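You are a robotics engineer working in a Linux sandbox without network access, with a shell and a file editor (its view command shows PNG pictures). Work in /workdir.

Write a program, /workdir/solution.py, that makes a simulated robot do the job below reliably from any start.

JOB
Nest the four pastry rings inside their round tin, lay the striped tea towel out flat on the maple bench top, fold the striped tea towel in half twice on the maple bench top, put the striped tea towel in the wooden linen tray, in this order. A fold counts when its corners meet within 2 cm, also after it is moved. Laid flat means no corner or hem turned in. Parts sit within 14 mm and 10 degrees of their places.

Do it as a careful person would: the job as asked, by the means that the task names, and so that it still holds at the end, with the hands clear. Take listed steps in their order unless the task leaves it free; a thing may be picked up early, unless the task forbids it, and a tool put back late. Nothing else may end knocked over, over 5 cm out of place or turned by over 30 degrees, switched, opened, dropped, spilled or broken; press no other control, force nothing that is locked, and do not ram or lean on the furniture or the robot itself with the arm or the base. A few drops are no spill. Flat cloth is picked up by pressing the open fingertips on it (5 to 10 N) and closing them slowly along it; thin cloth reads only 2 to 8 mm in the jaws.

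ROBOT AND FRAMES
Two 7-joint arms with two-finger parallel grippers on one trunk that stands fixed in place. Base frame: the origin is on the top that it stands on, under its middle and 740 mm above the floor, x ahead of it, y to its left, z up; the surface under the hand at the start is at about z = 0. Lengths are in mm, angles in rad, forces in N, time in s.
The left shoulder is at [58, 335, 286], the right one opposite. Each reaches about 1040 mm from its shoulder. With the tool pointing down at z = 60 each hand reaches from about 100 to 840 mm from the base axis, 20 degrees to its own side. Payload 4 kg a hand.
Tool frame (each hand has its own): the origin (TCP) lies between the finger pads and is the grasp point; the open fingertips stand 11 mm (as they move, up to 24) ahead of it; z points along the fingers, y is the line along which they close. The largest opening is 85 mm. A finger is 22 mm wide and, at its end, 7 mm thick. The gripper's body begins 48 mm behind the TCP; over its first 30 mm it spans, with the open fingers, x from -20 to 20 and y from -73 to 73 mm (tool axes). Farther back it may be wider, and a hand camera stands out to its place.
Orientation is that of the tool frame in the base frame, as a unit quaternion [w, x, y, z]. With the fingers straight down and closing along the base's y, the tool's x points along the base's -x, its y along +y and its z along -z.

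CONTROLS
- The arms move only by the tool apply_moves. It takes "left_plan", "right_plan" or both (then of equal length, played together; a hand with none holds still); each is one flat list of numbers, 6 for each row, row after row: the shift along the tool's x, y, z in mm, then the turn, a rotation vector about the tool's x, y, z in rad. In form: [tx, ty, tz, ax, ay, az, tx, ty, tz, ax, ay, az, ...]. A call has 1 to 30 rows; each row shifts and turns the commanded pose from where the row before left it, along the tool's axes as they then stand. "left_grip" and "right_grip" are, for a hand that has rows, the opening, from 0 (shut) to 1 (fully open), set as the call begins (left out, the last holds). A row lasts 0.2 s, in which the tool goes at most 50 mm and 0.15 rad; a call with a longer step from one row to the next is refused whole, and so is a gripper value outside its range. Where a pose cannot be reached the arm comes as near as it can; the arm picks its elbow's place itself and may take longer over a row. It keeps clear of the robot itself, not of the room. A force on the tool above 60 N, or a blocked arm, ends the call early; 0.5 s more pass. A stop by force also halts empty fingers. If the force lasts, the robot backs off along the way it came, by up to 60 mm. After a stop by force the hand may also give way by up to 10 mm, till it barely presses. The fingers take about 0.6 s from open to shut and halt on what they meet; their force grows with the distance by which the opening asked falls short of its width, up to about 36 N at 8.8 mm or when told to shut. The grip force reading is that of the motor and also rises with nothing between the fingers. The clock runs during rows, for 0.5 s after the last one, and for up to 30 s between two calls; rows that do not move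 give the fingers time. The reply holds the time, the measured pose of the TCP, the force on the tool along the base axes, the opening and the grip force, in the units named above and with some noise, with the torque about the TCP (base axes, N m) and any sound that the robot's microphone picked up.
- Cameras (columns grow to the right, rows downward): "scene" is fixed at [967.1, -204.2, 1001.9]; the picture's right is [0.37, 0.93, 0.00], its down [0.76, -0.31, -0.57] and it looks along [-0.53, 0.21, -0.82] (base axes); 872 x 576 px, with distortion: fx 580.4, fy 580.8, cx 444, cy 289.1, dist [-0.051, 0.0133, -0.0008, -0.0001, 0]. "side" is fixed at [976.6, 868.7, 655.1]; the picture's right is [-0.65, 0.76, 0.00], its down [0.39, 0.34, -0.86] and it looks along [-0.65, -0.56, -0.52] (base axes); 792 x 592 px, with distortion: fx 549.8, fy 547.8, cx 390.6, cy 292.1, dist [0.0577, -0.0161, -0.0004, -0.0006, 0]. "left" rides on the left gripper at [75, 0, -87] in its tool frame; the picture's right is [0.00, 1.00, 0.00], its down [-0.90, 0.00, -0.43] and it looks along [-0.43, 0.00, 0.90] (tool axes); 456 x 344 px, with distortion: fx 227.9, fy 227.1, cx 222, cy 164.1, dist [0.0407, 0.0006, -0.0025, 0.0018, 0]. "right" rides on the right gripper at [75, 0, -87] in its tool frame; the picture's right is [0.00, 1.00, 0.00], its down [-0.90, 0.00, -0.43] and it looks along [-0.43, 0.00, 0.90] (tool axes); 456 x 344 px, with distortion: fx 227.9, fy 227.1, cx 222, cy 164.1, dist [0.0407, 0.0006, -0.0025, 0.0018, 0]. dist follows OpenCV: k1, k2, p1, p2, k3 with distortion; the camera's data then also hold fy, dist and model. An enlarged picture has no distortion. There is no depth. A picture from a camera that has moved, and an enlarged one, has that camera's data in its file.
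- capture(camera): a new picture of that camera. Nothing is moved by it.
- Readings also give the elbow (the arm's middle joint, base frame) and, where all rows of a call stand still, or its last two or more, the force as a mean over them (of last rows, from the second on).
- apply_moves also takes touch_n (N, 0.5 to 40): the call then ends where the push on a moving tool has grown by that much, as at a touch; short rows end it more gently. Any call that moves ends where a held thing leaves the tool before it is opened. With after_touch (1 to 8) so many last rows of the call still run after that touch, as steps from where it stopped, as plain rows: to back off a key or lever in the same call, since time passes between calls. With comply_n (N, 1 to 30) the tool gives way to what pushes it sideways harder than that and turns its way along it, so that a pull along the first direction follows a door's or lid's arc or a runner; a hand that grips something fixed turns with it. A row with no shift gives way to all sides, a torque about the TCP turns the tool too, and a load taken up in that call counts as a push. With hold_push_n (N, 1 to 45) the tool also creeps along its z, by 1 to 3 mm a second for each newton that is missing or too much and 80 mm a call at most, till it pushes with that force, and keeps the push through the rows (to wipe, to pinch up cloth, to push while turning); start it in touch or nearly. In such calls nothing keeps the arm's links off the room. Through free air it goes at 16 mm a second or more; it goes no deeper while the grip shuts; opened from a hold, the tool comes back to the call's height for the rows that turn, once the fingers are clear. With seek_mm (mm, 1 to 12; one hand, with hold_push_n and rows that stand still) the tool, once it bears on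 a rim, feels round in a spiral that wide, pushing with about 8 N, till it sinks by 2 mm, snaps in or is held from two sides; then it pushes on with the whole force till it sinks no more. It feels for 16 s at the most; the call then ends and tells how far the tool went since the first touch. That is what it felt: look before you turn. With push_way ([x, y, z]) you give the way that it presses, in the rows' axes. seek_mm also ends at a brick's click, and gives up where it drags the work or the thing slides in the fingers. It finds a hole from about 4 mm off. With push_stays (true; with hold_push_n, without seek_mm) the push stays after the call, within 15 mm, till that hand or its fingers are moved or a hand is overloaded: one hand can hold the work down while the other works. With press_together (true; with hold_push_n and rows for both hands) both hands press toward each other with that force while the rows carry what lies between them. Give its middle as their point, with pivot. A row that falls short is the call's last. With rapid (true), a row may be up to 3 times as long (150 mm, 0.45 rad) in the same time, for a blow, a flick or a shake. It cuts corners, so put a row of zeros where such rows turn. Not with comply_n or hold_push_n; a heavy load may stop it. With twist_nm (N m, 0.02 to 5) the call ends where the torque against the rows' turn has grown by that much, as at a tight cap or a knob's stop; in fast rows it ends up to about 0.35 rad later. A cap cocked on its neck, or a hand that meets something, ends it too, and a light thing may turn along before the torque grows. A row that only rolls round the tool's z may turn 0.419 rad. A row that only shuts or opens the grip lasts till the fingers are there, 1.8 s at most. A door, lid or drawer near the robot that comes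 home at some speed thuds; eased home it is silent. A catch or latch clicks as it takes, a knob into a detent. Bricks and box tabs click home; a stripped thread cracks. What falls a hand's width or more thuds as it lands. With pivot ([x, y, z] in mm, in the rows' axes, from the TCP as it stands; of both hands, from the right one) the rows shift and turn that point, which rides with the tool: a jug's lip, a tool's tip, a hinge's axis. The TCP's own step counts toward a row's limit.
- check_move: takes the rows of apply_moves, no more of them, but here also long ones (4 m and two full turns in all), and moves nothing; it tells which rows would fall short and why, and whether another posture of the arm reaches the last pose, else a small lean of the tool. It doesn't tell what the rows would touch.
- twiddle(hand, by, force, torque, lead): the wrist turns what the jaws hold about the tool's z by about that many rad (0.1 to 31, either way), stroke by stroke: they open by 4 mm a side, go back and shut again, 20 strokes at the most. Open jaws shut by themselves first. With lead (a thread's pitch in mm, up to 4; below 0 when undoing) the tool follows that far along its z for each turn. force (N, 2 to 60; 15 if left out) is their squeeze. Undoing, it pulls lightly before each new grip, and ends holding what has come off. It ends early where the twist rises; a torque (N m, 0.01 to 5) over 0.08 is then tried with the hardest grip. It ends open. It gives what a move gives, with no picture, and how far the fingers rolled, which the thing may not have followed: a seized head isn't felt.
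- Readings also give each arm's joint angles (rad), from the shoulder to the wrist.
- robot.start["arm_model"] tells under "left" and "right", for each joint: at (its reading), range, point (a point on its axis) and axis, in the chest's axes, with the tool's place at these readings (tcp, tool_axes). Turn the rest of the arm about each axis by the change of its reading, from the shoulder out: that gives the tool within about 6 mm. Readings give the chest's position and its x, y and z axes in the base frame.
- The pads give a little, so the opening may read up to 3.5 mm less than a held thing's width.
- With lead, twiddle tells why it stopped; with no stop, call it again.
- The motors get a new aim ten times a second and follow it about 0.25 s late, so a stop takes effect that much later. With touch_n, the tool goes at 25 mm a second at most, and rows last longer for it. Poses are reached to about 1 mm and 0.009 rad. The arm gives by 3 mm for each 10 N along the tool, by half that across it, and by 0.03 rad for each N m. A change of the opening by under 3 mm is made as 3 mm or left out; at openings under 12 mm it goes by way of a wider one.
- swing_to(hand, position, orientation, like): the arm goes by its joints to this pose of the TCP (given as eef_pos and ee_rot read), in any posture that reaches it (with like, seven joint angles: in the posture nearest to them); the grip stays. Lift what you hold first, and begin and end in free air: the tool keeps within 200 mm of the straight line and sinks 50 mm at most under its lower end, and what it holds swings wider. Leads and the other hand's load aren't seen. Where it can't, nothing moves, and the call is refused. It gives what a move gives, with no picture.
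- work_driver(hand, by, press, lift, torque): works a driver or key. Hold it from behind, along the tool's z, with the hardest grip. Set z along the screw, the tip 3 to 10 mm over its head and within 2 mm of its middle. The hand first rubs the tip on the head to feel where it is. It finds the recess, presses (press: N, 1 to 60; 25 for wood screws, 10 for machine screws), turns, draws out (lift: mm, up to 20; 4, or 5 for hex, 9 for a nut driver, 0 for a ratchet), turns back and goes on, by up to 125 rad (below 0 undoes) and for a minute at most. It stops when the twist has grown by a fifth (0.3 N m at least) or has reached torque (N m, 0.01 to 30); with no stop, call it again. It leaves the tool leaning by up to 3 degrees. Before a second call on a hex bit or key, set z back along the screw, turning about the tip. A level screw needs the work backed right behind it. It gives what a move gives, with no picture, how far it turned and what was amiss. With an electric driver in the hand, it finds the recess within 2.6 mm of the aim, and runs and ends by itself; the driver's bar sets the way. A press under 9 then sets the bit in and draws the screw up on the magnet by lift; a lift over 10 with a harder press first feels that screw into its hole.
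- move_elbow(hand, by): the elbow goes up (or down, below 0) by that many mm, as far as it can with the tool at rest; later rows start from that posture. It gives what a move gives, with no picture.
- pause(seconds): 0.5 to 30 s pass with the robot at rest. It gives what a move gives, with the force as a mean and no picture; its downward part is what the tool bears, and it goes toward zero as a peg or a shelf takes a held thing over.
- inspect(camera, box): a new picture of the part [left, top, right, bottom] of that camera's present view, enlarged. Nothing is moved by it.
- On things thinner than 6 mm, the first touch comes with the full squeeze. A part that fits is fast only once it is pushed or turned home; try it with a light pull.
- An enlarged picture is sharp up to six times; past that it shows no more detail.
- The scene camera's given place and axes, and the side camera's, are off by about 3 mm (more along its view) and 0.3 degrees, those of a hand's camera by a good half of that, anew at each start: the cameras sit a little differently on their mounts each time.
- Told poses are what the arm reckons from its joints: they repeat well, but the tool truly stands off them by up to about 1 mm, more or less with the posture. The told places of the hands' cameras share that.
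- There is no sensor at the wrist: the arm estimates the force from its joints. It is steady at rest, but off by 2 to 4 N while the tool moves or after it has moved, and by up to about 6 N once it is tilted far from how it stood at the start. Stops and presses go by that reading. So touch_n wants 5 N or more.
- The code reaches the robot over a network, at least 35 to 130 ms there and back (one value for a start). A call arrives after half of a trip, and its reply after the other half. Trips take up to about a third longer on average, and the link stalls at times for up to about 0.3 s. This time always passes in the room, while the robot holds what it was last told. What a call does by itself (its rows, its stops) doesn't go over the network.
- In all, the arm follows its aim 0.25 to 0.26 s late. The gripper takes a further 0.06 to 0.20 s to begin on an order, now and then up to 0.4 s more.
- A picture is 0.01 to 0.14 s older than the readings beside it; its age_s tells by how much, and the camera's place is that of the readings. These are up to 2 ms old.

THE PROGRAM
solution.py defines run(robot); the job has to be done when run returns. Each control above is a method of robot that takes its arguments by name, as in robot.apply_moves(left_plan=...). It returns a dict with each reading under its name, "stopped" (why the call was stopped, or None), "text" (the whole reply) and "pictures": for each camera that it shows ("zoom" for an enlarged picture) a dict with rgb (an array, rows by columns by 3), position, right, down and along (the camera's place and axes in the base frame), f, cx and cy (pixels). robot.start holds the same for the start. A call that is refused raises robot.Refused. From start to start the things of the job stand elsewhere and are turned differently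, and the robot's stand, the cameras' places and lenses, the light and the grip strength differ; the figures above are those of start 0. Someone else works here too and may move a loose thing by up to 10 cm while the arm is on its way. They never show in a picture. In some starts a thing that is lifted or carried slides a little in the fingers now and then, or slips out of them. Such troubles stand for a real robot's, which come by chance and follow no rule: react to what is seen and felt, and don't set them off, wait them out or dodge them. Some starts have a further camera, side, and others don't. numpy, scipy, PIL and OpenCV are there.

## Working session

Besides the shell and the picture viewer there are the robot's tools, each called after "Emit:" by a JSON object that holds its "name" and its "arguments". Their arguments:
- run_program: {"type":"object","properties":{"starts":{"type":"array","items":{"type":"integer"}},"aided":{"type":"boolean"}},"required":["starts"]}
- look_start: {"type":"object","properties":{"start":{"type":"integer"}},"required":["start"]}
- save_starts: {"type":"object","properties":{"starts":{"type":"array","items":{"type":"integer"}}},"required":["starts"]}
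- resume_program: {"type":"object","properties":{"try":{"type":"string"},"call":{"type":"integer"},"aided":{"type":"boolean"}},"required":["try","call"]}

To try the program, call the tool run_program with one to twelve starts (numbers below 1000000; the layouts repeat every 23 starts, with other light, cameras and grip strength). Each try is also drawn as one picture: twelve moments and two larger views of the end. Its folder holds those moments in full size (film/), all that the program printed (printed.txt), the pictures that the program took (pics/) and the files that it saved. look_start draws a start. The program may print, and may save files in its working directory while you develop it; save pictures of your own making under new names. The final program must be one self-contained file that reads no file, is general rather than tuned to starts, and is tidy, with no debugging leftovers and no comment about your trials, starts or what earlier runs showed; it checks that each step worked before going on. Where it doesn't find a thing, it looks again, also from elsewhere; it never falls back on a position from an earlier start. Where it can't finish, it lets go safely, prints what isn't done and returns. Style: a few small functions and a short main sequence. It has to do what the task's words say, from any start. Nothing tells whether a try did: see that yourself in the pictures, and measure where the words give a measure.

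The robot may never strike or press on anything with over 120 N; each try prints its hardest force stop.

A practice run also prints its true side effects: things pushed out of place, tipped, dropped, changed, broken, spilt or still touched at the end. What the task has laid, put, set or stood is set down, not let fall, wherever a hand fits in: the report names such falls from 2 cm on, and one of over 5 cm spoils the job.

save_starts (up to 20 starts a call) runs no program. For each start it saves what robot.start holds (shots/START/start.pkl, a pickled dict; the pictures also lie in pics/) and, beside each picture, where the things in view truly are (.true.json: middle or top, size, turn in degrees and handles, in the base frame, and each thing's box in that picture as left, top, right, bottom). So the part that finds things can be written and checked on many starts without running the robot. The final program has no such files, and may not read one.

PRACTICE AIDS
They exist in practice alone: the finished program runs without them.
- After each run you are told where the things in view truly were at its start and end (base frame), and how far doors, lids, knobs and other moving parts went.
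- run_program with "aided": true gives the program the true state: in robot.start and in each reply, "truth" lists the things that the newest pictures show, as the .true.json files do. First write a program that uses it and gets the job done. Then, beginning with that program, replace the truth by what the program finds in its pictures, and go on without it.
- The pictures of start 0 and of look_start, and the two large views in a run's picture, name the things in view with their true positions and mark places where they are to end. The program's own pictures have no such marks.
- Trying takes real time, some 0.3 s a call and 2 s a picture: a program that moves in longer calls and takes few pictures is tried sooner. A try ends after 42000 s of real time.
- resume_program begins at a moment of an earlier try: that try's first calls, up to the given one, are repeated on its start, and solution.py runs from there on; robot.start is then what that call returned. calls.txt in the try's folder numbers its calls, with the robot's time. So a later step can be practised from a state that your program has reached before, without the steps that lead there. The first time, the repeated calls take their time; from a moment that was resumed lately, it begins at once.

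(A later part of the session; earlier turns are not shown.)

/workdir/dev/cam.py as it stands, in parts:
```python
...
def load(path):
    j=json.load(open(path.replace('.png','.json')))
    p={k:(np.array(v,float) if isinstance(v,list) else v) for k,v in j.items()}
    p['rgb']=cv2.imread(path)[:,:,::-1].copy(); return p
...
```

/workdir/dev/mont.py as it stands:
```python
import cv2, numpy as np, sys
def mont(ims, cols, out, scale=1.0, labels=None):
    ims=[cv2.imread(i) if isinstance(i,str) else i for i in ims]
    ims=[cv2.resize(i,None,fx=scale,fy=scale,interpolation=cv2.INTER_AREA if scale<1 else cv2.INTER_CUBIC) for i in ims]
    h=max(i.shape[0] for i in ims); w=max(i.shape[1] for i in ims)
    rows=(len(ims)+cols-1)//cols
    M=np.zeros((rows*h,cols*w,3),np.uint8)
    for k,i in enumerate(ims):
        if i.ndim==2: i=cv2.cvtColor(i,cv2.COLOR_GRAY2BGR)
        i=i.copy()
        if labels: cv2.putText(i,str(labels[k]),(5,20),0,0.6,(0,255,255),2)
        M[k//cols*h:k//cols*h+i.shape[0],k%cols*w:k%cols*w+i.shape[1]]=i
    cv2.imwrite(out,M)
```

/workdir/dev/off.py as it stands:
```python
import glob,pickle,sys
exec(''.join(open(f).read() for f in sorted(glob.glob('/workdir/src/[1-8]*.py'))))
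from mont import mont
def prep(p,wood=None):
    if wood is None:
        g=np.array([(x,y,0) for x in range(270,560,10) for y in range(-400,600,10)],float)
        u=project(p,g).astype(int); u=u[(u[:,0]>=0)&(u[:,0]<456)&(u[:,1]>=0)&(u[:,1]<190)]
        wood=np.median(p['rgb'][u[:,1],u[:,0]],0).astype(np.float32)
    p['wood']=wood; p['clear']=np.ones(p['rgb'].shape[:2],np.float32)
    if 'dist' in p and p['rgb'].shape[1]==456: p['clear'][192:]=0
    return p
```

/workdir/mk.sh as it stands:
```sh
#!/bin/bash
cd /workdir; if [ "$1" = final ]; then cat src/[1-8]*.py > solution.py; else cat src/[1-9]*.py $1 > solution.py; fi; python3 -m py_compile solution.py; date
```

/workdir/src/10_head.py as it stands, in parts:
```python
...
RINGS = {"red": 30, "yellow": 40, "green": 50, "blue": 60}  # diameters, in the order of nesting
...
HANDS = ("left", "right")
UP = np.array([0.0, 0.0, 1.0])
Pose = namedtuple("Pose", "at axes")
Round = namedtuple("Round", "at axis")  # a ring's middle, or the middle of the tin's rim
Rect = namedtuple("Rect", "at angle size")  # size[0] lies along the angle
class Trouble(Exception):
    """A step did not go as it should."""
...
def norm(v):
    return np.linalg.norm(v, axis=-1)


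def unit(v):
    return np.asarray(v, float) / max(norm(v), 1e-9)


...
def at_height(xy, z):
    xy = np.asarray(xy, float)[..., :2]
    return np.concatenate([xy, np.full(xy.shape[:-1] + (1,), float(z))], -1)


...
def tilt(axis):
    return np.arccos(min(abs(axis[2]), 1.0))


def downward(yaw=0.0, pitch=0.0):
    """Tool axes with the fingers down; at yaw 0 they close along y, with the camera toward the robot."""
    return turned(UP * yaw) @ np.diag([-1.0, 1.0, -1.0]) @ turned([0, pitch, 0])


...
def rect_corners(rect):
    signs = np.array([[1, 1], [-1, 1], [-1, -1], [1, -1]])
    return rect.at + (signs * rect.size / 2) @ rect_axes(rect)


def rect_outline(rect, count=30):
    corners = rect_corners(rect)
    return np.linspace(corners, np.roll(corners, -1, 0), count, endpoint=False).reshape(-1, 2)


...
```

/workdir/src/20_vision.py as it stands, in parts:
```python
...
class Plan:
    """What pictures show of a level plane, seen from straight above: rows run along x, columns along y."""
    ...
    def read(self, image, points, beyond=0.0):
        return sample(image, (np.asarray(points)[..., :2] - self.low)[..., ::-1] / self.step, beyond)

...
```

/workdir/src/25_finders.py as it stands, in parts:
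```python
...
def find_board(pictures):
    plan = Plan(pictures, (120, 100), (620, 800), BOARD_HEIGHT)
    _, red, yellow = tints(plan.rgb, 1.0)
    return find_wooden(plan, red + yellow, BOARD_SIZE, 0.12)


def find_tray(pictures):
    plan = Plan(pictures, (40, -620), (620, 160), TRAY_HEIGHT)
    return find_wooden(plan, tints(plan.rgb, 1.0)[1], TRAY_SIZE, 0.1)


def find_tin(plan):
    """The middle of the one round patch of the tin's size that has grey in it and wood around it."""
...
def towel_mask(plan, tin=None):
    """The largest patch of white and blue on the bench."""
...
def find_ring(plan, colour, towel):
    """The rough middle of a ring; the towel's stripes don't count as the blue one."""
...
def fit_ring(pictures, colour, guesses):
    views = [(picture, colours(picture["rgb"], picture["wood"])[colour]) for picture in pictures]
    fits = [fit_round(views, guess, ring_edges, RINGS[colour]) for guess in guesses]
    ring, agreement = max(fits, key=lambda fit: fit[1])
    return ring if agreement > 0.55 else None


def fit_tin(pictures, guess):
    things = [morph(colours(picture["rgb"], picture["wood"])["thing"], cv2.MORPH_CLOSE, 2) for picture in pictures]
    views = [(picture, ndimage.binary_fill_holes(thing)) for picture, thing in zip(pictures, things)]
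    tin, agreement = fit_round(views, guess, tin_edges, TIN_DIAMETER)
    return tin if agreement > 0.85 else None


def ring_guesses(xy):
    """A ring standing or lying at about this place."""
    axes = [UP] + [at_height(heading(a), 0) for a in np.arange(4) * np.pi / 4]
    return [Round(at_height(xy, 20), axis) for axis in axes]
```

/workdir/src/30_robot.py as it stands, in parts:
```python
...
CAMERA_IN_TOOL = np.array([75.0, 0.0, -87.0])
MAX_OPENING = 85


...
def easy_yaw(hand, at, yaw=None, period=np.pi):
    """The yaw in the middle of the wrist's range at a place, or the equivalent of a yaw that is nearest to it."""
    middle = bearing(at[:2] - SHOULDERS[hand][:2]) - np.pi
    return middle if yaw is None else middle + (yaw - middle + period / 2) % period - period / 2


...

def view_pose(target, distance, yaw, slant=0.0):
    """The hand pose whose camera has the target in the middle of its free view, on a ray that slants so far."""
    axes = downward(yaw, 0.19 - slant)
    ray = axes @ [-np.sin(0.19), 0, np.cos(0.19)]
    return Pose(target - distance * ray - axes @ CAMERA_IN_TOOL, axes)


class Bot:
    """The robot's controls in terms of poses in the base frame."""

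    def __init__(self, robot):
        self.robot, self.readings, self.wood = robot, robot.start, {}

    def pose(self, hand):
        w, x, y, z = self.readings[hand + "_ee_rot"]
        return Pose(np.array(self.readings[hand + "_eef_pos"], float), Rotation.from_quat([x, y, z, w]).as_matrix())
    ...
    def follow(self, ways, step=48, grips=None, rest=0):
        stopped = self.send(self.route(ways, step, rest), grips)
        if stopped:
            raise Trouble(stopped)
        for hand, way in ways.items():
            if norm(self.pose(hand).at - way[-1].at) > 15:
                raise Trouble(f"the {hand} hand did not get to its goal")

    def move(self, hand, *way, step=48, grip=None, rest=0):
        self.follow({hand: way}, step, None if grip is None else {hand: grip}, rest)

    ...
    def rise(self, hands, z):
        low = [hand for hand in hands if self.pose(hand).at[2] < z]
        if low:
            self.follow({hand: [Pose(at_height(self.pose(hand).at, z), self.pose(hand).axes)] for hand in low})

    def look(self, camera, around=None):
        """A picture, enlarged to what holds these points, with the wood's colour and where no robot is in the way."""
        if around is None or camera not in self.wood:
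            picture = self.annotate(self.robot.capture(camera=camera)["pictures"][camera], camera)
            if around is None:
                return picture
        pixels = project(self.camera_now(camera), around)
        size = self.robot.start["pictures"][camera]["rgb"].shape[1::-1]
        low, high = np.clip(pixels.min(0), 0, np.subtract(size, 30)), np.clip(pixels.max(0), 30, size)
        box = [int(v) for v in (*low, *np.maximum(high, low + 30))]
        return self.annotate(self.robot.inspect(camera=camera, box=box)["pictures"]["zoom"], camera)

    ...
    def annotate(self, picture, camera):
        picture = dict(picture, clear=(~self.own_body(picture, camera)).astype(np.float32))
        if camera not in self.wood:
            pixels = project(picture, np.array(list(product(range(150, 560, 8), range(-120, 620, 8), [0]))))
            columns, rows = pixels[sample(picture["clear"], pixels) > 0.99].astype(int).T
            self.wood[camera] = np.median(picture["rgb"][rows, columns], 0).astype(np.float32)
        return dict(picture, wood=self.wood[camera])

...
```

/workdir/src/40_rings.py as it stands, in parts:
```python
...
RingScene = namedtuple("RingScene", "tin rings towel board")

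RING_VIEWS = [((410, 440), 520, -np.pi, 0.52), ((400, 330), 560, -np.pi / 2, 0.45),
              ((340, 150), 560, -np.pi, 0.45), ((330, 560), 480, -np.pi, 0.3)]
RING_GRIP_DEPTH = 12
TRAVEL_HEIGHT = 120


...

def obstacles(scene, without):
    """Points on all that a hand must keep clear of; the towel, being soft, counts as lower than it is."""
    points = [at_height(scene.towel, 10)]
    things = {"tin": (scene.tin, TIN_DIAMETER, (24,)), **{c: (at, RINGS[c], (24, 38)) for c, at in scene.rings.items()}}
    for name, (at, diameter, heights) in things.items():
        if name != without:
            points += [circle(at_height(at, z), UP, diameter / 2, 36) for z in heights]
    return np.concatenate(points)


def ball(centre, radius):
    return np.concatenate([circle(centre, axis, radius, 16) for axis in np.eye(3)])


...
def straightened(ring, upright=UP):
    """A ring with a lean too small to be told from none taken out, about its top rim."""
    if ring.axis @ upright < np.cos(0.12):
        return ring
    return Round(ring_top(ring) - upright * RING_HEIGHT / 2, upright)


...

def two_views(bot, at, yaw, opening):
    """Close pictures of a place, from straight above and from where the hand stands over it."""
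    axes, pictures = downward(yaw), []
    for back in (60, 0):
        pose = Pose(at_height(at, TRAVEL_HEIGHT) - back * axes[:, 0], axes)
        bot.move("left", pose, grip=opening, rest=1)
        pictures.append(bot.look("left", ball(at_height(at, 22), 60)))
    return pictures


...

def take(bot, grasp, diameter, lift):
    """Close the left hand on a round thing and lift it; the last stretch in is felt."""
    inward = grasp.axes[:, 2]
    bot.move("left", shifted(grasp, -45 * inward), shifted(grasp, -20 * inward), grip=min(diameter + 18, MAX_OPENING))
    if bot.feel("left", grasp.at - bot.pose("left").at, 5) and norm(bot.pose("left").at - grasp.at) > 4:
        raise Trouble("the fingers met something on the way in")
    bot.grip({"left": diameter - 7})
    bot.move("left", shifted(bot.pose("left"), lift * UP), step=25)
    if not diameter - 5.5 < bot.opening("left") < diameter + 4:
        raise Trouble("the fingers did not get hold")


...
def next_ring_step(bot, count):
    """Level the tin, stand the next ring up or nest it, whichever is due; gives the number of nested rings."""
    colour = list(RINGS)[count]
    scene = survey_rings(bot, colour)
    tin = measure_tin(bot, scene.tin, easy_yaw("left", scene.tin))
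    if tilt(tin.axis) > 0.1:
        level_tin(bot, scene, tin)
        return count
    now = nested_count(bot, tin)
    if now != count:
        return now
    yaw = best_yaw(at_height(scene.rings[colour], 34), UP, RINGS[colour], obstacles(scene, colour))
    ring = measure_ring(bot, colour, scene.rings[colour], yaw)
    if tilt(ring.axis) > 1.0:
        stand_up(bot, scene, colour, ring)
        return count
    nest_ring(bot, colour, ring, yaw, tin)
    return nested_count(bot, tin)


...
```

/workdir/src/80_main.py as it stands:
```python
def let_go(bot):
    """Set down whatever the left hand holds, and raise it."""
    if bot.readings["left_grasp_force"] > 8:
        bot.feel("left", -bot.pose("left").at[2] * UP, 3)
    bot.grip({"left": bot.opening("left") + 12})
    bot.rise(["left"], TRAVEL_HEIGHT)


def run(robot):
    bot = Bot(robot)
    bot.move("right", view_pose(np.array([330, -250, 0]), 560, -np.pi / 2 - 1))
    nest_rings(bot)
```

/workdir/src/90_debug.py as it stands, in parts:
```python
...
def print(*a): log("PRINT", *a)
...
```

View /workdir/v/a.png

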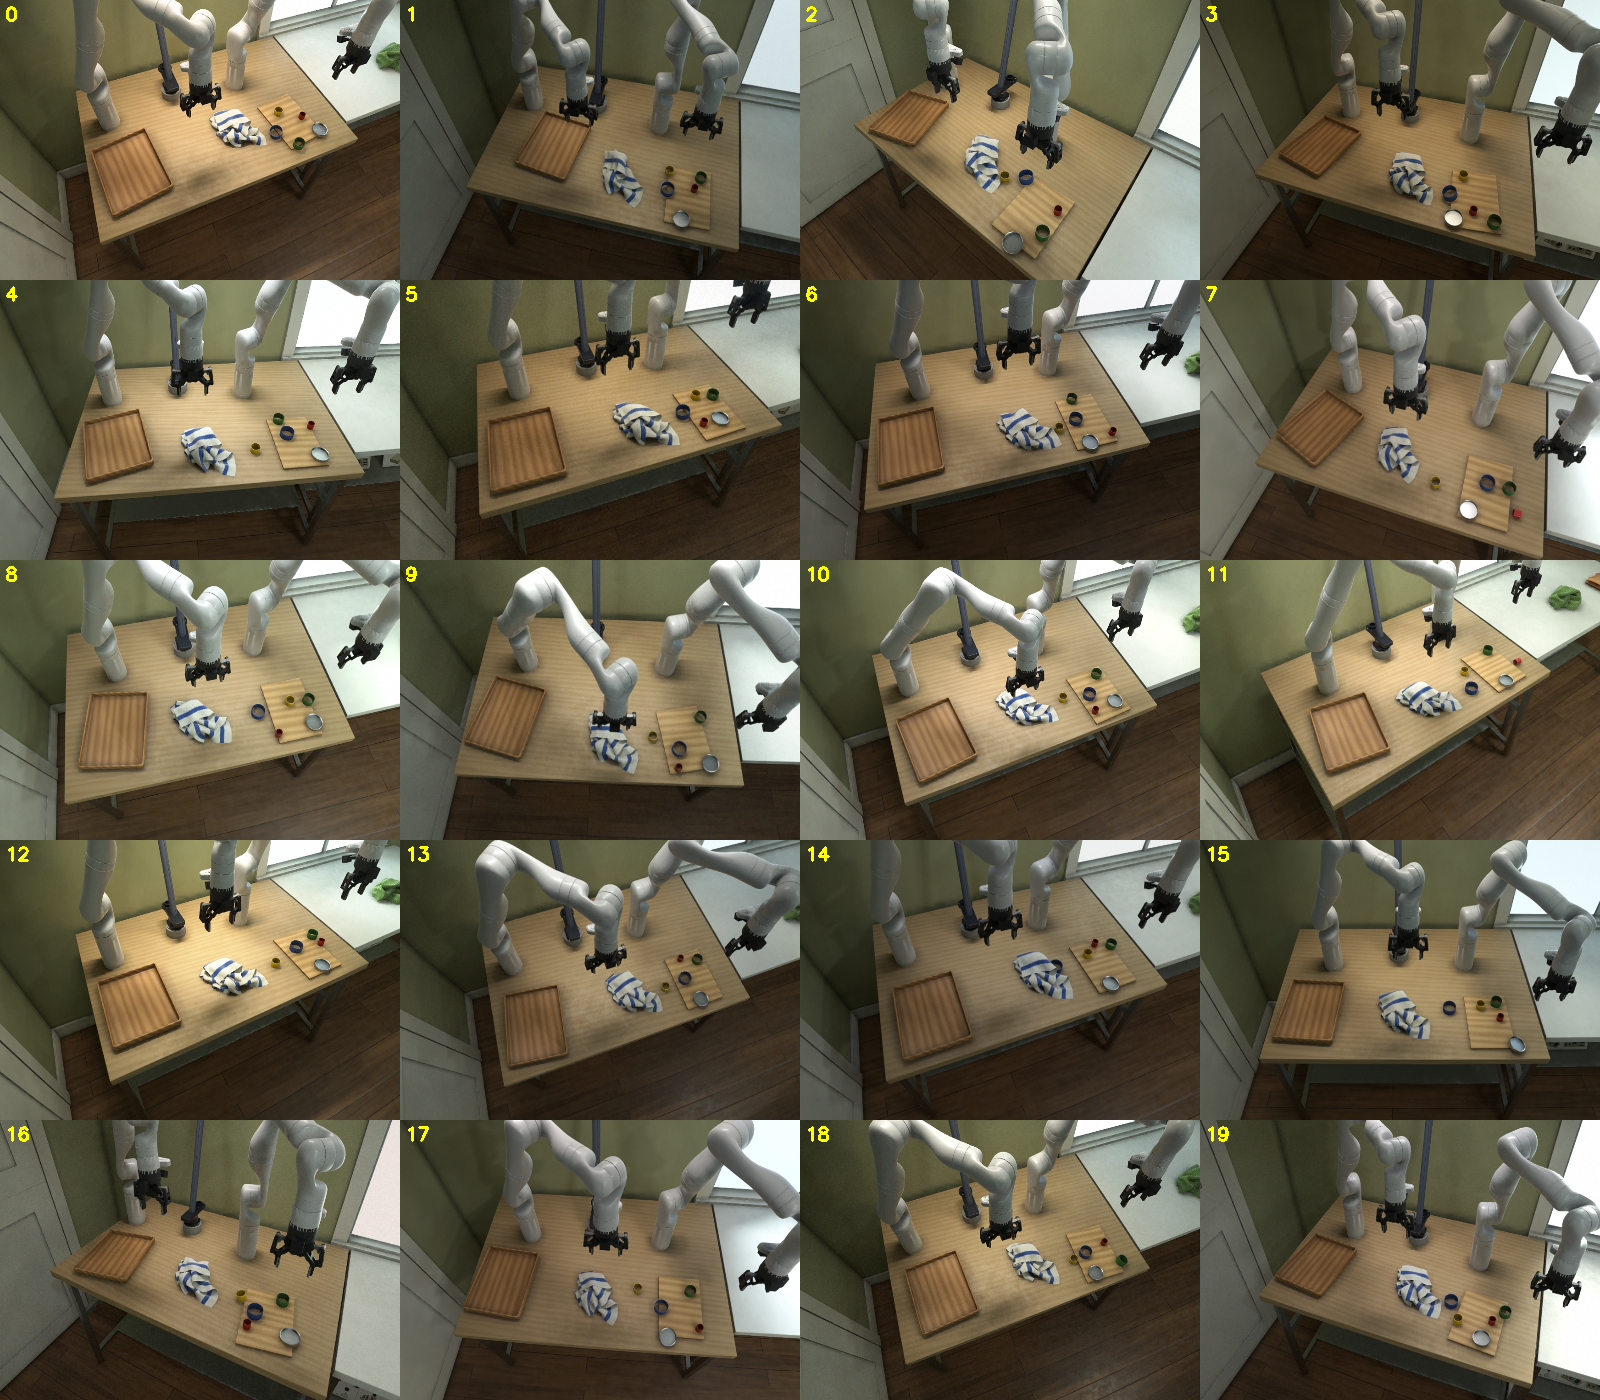

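```bash
cd /workdir; cat dev/lay.py; cat > dev/s2.py <<'E'
import sys,json; sys.path.insert(0,'/workdir/dev')
from off import *
class R: pass
for i in range(40):
    r=R(); r.start=pickle.load(open(f'/workdir/shots/{i}/start.pkl','rb'))
    bot=Bot(r); p=bot.annotate(r.start['pictures']['scene'],'scene')
    T=json.load(open(glob.glob(f'/workdir/shots/{i}/pics/*scene.true.json')[0]))
    T=T if isinstance(T,list) else T['things']
    tr=lambda n:[o for o in T if n in o['name'] and 'centre' in o]
    plan=Plan([p],(200,100),(600,700),20,1.5)
    tin=find_tin(plan); cloth=towel_mask(plan,tin)
    out=[]
    e=lambda a,n: 'NONE' if a is None else ('?' if not tr(n) else '%4.0f'%norm(a[:2]-np.array(tr(n)[0]['centre'][:2])))
    b=find_board([p]); t=find_tray([p])
    print(i,e(tin,'round tin'),[e(find_ring(plan,c,cloth),c+' pastry') for c in RINGS],e(b and b.at,'board'),e(t and t.at,'linen tray'))
E
python3 dev/s2.py
```

```text
import json,numpy as np,cv2
def things(i):
    out={}
    for j in (i,i+23):
      for c in ('scene','side','left','right'):
        try: t=json.load(open(f'/workdir/shots/{j}/pics/000_{c}.true.json'))['things']
        except Exception: continue
        for o in t:
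            k=o['name']
            if 'tray' in k and 'linen' in k and 'top' in o:
                out['tray']=(o['top'][:2],[260,320],o['yaw'])
            elif 'drying' in k: out['board']=(o['centre'][:2],o['size'][:2],o['yaw'])
            elif 'bench' in k: out['bench']=(o['top'][:2],o['size'],o['yaw'])
            elif 'round tin' in k: out['tin']=o['centre'][:2]
            elif 'tea towel' in k: out['towel']=o['centre'][:2]
    return out
def rect(c,s,y):
    a=np.radians(y); u=np.array([np.cos(a),np.sin(a)]); v=np.array([-u[1],u[0]])
    return np.array([np.array(c)+u*s[0]/2*i+v*s[1]/2*j for i,j in((1,1),(1,-1),(-1,-1),(-1,1))])
if __name__=='__main__':
  from mont import mont
  ims=[]
  for i in range(23):
    o=things(i)
    M=np.zeros((700,1500),np.uint8)
    px=lambda P:np.round(np.stack([P[...,1]+700,P[...,0]+50],-1)).astype(np.int32)
    M[:627]=1
    for k in('tray','board'): cv2.fillPoly(M,[px(rect(*o[k]))],0)
    tr=rect(*o['tray']); bo=rect(*o['board'])
    M[:,:int(700+o['tray'][0][1])]=0; M[:,int(700+o['board'][0][1]):]=0
    for c,r in((o['tin'],36),((60,330),48),((60,-330),48),((0,0),55)): cv2.circle(M,tuple(px(np.array(c,float))),r,0,-1)
    D=cv2.distanceTransform(M,cv2.DIST_L2,5); D[:70]=0
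    res=[]
    for th in range(0,180,5):
        R=rect((0,0),(300,450),th); E=np.concatenate([np.linspace(R[k],R[(k+1)%4],25) for k in range(4)])
        cs=np.array([(x,y) for x in range(240,440,5) for y in range(-100,350,5)],float)
        P=px(cs[:,None]+E); cl=D[np.clip(P[...,1],0,699),np.clip(P[...,0],0,1499)].min(1)
        k=cl.argmax(); res.append((round(float(cl[k])),th,cs[k].astype(int).tolist()))
    print(i,'gap',int(tr[:,1].max()),int(bo[:,1].min()),int(bo[:,1].min()-tr[:,1].max()),'B',max(res[:3]+res[-2:]),'A',max(res[16:21]),'best',max(res))
0    6 ['   6', '   6', '   6', '   4']    4    8
1    8 ['  10', '   9', '   9', '   7']    9   18
2    9 ['  10', '   7', '  10', '   9']    8   11
3    2 ['   6', '   7', '   7', '   4']    8 ?
4    8 ['  12', '   4', '  12', '  13']    8   15
5   20 ['  20', '  25', '  27', '  18']    8   15
6    5 ['   7', '   4', '   9', '   7']    4 ?
7    4 ['   7', '   8', '   6', '   6']    8 ?
8    2 ['   1', '   3', '   3', '   3']    6 ?
9    4 ['   4', '   1', '   7', '   6']    3 ?
10    3 ['   2', '   5', '   3', '   3']    9 ?
11    4 ['  13', '  11', '   2', '  10']   15 ?
12    9 ['  12', '   5', '  14', '  10']    6   19
13    6 ['   7', '  10', '   7', '   6']   13 ?
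14    7 ['  11', '   9', '  11', '   7']    7    8
15    7 ['   4', '   2', '   4', '   9']    8 ?
16   11 ['  12', '  13', '  15', '  13']    9   21
17    6 ['   6', '   6', '   4', '   4']    6 ?
18    7 ['   9', '   8', '   8', '  10']    9    5
19    8 ['  11', '   9', '  14', '   4']    3 ?
20    8 ['  10', '   4', '  10', '  12']   10    6
21    3 ['   5', '   6', '   6', '   3']    6 ?
22    2 ['   6', '   4', '   4', '   4']    8 ?
23   14 ['  18', '  17', '  15', '  12']    4   23
24   12 ['  19', '  18', '  20', '  18']    7    3
25    8 ['  12', '   9', '  13', '   9']    3 ?
26    6 ['   8', '   9', '  10', '   9']    9 ?
27    7 ['   7', '  11', '   5', '   4']   16   13
28    4 ['   3', '   1', '   1', '   3']    9 ?
29    5 ['   6', '   4', '  10', '   9']    7 ?
30    3 ['   4', '   6', '   2', '   2']    7 ?
31    3 ['   6', '   7', '   7', '   1']    2 ?
32    8 ['   8', '   8', '   9', '   9']   14 ?
33    4 ['   6', '   5', '   8', '   6']    6 ?
34    6 ['   8', '  10', '   5', '   8']   10 ?
35    5 ['   3', '   7', '   2', '   4']    6   13
36    9 ['  12', '   3', '  13', '  12']    4 ?
37    5 ['   4', '   6', '   4', '  11']   12   26
38    7 ['  11', '  10', '  11', '  12']   14 ?
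39   19 ['  15', '   9', '  24', '  18']    1   10
```

```bash
cd /workdir; python3 - <<'E'
import re
s=open('src/40_rings.py').read()
a=s.index('RING_VIEWS ='); b=s.index('def obstacles')
s=s[:a]+'''RING_ZONE = Rect(np.array([400.0, 410.0]), 0, (400, 600))
RING_VIEWS = [((420, 480), -np.pi), ((400, 280), -np.pi), ((380, 420), -np.pi / 2)]
RING_GRIP_DEPTH = 12
TRAVEL_HEIGHT = 120


def ring_pictures(bot):
    """Pictures of the rings' side of the bench, each from somewhere else."""
    outline = at_height(rect_outline(RING_ZONE), 20)
    bot.park(["left"])
    yield bot.look("scene", outline)
    for middle, yaw in RING_VIEWS:
        bot.move("left", view_pose(at_height(middle, 20), 450, yaw))
        yield bot.look("left", outline)


def survey_rings(bot, wanted):
    """Rough places of the tin and the rings, from further views while one that is wanted is missing."""
    tin, board, rings, towel = None, None, {}, np.zeros((0, 2))
    for picture in ring_pictures(bot):
        plan = Plan([picture], *rect_corners(RING_ZONE)[[2, 0]], 20, 1.5)
        tin = find_tin(plan) if tin is None else tin
        board = board or find_board([picture])
        cloth = towel_mask(plan, tin)
        towel = np.concatenate([towel, plan.points[::3, ::3][cloth[::3, ::3]]])
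        seen = {colour: find_ring(plan, colour, cloth) for colour in RINGS}
        rings = {**{colour: at for colour, at in seen.items() if at is not None}, **rings}
        if tin is not None and board and wanted in rings:
            return RingScene(tin, rings, towel, board)
    raise Trouble(f"the tin, the board or the {wanted} ring is nowhere to be seen")


def aligned(scene, tin):
    """The survey, shifted so that its tin lies where a close look has found it."""
    shift = tin.at[:2] - scene.tin
    if norm(shift) > 35:
        raise Trouble("the tin is not where it was")
    return RingScene(scene.tin + shift, {colour: at + shift for colour, at in scene.rings.items()},
                     scene.towel + shift, scene.board._replace(at=scene.board.at + shift))


'''+s[b:]
a=s.index('def two_views'); b=s.index('def take(')
s=s[:a]+'''def two_views(bot, at, yaw, opening, finder):
    """Close pictures of a thing, from straight above and from where the hand stands over it, and its rough place."""
    axes, pictures = downward(yaw), []
    for back, radius in ((60, 75), (0, 55)):
        bot.move("left", Pose(at_height(at, TRAVEL_HEIGHT) - back * axes[:, 0], axes), grip=opening, rest=1)
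        pictures.append(bot.look("left", ball(at_height(at, 22), radius)))
        at = finder(Plan(pictures, at - 70, at + 70, 22, 1.0))
        if at is None:
            raise Trouble("a thing is not where it was")
    return pictures, at


def measure_tin(bot, at, yaw):
    pictures, at = two_views(bot, at[:2], yaw, MAX_OPENING, find_tin)
    tin = fit_tin(pictures, Round(at_height(at, 22), UP))
    if tin is None:
        raise Trouble("the tin's rim is not clearly seen")
    return tin


def measure_ring(bot, colour, at, yaw):
    pictures, at = two_views(bot, at, yaw, RINGS[colour] + 18, lambda plan: find_ring(plan, colour, towel_mask(plan)))
    ring = fit_ring(pictures, colour, ring_guesses(at))
    if ring is None:
        raise Trouble(f"the {colour} ring is not clearly seen")
    return straightened(ring)


'''+s[b:]
s=s.replace('''    if tilt(tin.axis) > 0.1:
        level_tin''','''    scene = aligned(scene, tin)
    if tilt(tin.axis) > 0.1:
        level_tin''')
open('src/40_rings.py','w').write(s)
s=open('src/30_robot.py').read()
a=s.index('def view_pose'); b=s.index('class Bot')
s=s[:a]+'''def view_pose(target, distance, yaw):
    """The upright hand pose whose camera has the target in the middle of the view that the fingers leave free."""
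    axes = downward(yaw)
    return Pose(target - axes @ (distance * unit([-0.19, 0, 1]) + CAMERA_IN_TOOL), axes)


'''+s[b:]
s=s.replace('''    def look(self''','''    def park(self, hands):
        """Raise the hands and take them to their own sides, out of the fixed camera's view of the work."""
        self.rise(hands, TRAVEL_HEIGHT)
        self.follow({hand: [Pose(PARKED[hand], downward(easy_yaw(hand, PARKED[hand])))] for hand in hands},
                    grips={hand: MAX_OPENING for hand in hands})

    def look(self''')
s=s.replace('''MAX_OPENING = 85
''','''PARKED = {"left": np.array([300.0, 640.0, 330.0]), "right": np.array([300.0, -440.0, 400.0])}
MAX_OPENING = 85
TRAVEL_HEIGHT = 120
''')
open('src/30_robot.py','w').write(s)
s=open('src/40_rings.py').read().replace("TRAVEL_HEIGHT = 120\n","")
open('src/40_rings.py','w').write(s)
s=open('src/80_main.py').read()
s=s.replace('bot.move("right", view_pose(np.array([330, -250, 0]), 560, -np.pi / 2 - 1))','bot.park(HANDS)')
open('src/80_main.py','w').write(s)
E
./mk.sh
```

```text
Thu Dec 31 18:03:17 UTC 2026
```

Emit:
{"name": "run_program", "arguments": {"starts": [0,7,14,15], "aided": true}}

```text
start 0: the program ran to its end; ended at 32 s after 25 calls; force stops 0; side effects: pastry red is still touched; picture: runs/009_start0/film.png
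truly, at the start (base frame, mm): shallow round tin middle [479.0, 573.0, 17.0], turned -174.0 degrees; red pastry ring middle [385.0, 536.0, 24.0], turned 173.0 degrees; yellow pastry ring middle [321.0, 442.0, 24.0], turned -51.0 degrees; green pastry ring middle [510.0, 436.0, 24.0], turned 55.0 degrees; blue pastry ring middle [417.0, 372.0, 21.0], turned 25.0 degrees; striped tea towel middle [318.0, 198.0, 26.0], its own corners [[311.0, 229.0, 1.0], [217.0, 121.0, 1.0], [327.0, 126.0, 35.0], [450.0, 309.0, 1.0]], 20% lying open; maple bench top top [182.0, 130.0, 0.0], turned 90.0 degrees; wooden linen tray top [341.0, -292.0, 6.0], turned 97.0 degrees; long drying board middle [372.0, 478.0, 5.0], turned 96.0 degrees; wooden linen tray middle [341.0, -292.0, 15.0], turned 97.0 degrees
truly, at the end (base frame, mm): shallow round tin middle [479.0, 573.0, 17.0], turned -174.0 degrees; red pastry ring middle [381.0, 538.0, 25.0], turned 77.0 degrees; yellow pastry ring middle [321.0, 442.0, 24.0], turned -51.0 degrees; green pastry ring middle [510.0, 436.0, 24.0], turned 55.0 degrees; blue pastry ring middle [417.0, 372.0, 21.0], turned 25.0 degrees; striped tea towel middle [318.0, 198.0, 26.0], its own corners [[311.0, 229.0, 1.0], [217.0, 121.0, 1.0], [327.0, 126.0, 35.0], [450.0, 309.0, 1.0]], 20% lying open; maple bench top top [182.0, 130.0, 0.0], turned 90.0 degrees; wooden linen tray top [341.0, -292.0, 6.0], turned 97.0 degrees; long drying board middle [372.0, 478.0, 5.0], turned 96.0 degrees; wooden linen tray middle [341.0, -292.0, 15.0], turned 97.0 degrees
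^
  File "solution.py", line 852, in let_go
    bot.feel("left", -bot.pose("left").at[2] * UP, 3)
    ~~~~~~~~^^^^^^^^^^^^^^^^^^^^^^^^^^^^^^^^^^^^^^^^^
  File "solution.py", line 471, in feel
    raise Trouble(stopped)
<run_path>.Trouble: stopped in row 2 (left hand): the force on the tool changed by as much as was asked; the commanded pose now lies on the row's line, as far along as the tool got

start 7: the program ran to its end; ended at 34 s after 25 calls; force stops 0; side effects: pastry red is still touched; picture: runs/009_start7/film.png
truly, at the start (base frame, mm): shallow round tin middle [503.0, 343.0, 17.0], turned 96.0 degrees; red pastry ring middle [461.0, 523.0, 15.0], turned -1.0 degrees; yellow pastry ring middle [435.0, 196.0, 14.0], turned -126.0 degrees; green pastry ring middle [376.0, 483.0, 24.0], turned -85.0 degrees; blue pastry ring middle [379.0, 396.0, 24.0], turned -111.0 degrees; striped tea towel middle [338.0, -10.0, 24.0], its own corners [[323.0, 20.0, 1.0], [244.0, -87.0, 1.0], [351.0, -76.0, 23.0], [467.0, 91.0, 1.0]], 19% lying open; maple bench top top [182.0, 30.0, 0.0], turned 90.0 degrees; wooden linen tray top [329.0, -374.0, 6.0], turned 71.0 degrees; long drying board middle [402.0, 400.0, 5.0], turned 90.0 degrees
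truly, at the end (base frame, mm): shallow round tin middle [503.0, 343.0, 17.0], turned 96.0 degrees; red pastry ring middle [501.0, 524.0, 14.0], turned -146.0 degrees; yellow pastry ring middle [435.0, 196.0, 14.0], turned -126.0 degrees; green pastry ring middle [376.0, 483.0, 24.0], turned -85.0 degrees; blue pastry ring middle [379.0, 396.0, 24.0], turned -111.0 degrees; striped tea towel middle [338.0, -10.0, 24.0], its own corners [[323.0, 20.0, 1.0], [244.0, -87.0, 1.0], [351.0, -76.0, 23.0], [467.0, 91.0, 1.0]], 19% lying open; maple bench top top [182.0, 30.0, 0.0], turned 90.0 degrees; wooden linen tray top [329.0, -374.0, 6.0], turned 71.0 degrees; long drying board middle [402.0, 400.0, 5.0], turned 90.0 degrees; wooden linen tray middle [329.0, -374.0, 15.0], turned 71.0 degrees
^
  File "solution.py", line 852, in let_go
    bot.feel("left", -bot.pose("left").at[2] * UP, 3)
    ~~~~~~~~^^^^^^^^^^^^^^^^^^^^^^^^^^^^^^^^^^^^^^^^^
  File "solution.py", line 471, in feel
    raise Trouble(stopped)
<run_path>.Trouble: stopped in row 3 (left hand): the force on the tool changed by as much as was asked; the commanded pose now lies on the row's line, as far along as the tool got

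start 14: the program ran to its end; ended at 335 s after 330 calls; force stops 0; side effects: none; picture: runs/009_start14/film.png
truly, at the start (base frame, mm): shallow round tin middle [504.0, 477.0, 17.0], turned 77.0 degrees; red pastry ring middle [288.0, 527.0, 24.0], turned -24.0 degrees; yellow pastry ring middle [332.0, 460.0, 24.0], turned 54.0 degrees; green pastry ring middle [318.0, 597.0, 24.0], turned -27.0 degrees; blue pastry ring middle [343.0, 296.0, 14.0], turned -105.0 degrees; striped tea towel middle [347.0, 204.0, 21.0], its own corners [[351.0, 244.0, 1.0], [239.0, 131.0, 1.0], [353.0, 134.0, 20.0], [507.0, 300.0, 2.0]], 21% lying open; maple bench top top [182.0, 130.0, 0.0], turned 90.0 degrees; wooden linen tray top [381.0, -271.0, 6.0], turned 91.0 degrees; long drying board middle [388.0, 507.0, 5.0], turned 91.0 degrees; wooden linen tray middle [381.0, -271.0, 15.0], turned 91.0 degrees
truly, at the end (base frame, mm): shallow round tin middle [504.0, 477.0, 17.0], turned 77.0 degrees; red pastry ring middle [505.0, 476.0, 27.0], turned -91.0 degrees; yellow pastry ring middle [332.0, 460.0, 24.0], turned 54.0 degrees; green pastry ring middle [318.0, 597.0, 24.0], turned -27.0 degrees; blue pastry ring middle [343.0, 296.0, 14.0], turned -105.0 degrees; striped tea towel middle [347.0, 204.0, 21.0], its own corners [[351.0, 244.0, 1.0], [239.0, 131.0, 1.0], [353.0, 134.0, 20.0], [507.0, 300.0, 2.0]], 21% lying open; maple bench top top [182.0, 130.0, 0.0], turned 90.0 degrees; wooden linen tray top [381.0, -271.0, 6.0], turned 91.0 degrees; long drying board middle [388.0, 507.0, 5.0], turned 91.0 degrees; small pan clasp middle [286.0, 564.0, -282.0], turned to 90.0 degrees (shut 0.0, open 90.0); small pan ring middle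 [193.0, 550.0, -284.0], turned 90.0 degrees; wooden linen tray middle [381.0, -271.0, 15.0], turned 91.0 degrees
truly, parts that move: small pan clasp turns from 0 (shut) to 90 (open) degrees: 90 at the start, 90 to 90 on the way, 90 at the end; cream bakery box lid flap turns from 90 (shut) to 0 (open) degrees: 0 at the start, 0 to 0 on the way, 0 at the end; cream bakery box right lid wing turns from 90 (shut) to 0 (open) degrees: 0 at the start, 0 to 0 on the way, 0 at the end; cream bakery box lid turns from 90 (shut) to 0 (open) degrees: 0 at the start, 0 to 0 on the way, 0 at the end
Traceback (most recent call last):
  File "solution.py", line 917, in run
    try: _run(_Spy(robot))
         ~~~~^^^^^^^^^^^^^
  File "solution.py", line 860, in run
    nest_rings(bot)
    ~~~~~~~~~~^^^^^
  File "solution.py", line 846, in nest_rings
    raise Trouble("the rings would not all go into the tin")
<run_path>.Trouble: the rings would not all go into the tin

start 15: the program ran to its end; ended at 24 s after 21 calls; force stops 0; side effects: ring tin is still touched; picture: runs/009_start15/film.png
truly, at the start (base frame, mm): shallow round tin middle [525.0, 498.0, 16.0], turned 116.0 degrees; red pastry ring middle [397.0, 450.0, 24.0], turned -90.0 degrees; yellow pastry ring middle [332.0, 372.0, 24.0], turned 5.0 degrees; green pastry ring middle [312.0, 448.0, 24.0], turned -90.0 degrees; blue pastry ring middle [338.0, 232.0, 14.0], turned 8.0 degrees; striped tea towel middle [360.0, 0.0, 21.0], its own corners [[359.0, 38.0, 1.0], [265.0, -87.0, 1.0], [388.0, -59.0, 20.0], [489.0, 133.0, 2.0]], 21% lying open; maple bench top top [182.0, 30.0, 0.0], turned 90.0 degrees; wooden linen tray top [348.0, -394.0, 6.0], turned 86.0 degrees; long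 drying board middle [402.0, 400.0, 5.0], turned 90.0 degrees
truly, at the end (base frame, mm): shallow round tin middle [518.0, 464.0, 17.0], turned 114.0 degrees; red pastry ring middle [397.0, 450.0, 24.0], turned -90.0 degrees; yellow pastry ring middle [332.0, 372.0, 24.0], turned 5.0 degrees; green pastry ring middle [312.0, 448.0, 24.0], turned -90.0 degrees; blue pastry ring middle [338.0, 232.0, 14.0], turned 8.0 degrees; striped tea towel middle [360.0, 0.0, 21.0], its own corners [[359.0, 38.0, 1.0], [265.0, -87.0, 1.0], [388.0, -59.0, 20.0], [489.0, 133.0, 2.0]], 21% lying open; maple bench top top [182.0, 30.0, 0.0], turned 90.0 degrees; wooden linen tray top [348.0, -394.0, 6.0], turned 86.0 degrees; long drying board middle [402.0, 400.0, 5.0], turned 90.0 degrees; wooden linen tray middle [348.0, -394.0, 15.0], turned 86.0 degrees
^
  File "solution.py", line 852, in let_go
    bot.feel("left", -bot.pose("left").at[2] * UP, 3)
    ~~~~~~~~^^^^^^^^^^^^^^^^^^^^^^^^^^^^^^^^^^^^^^^^^
  File "solution.py", line 471, in feel
    raise Trouble(stopped)
<run_path>.Trouble: stopped in row 3 (left hand): the force on the tool changed by as much as was asked; the commanded pose now lies on the row's line, as far along as the tool got
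```

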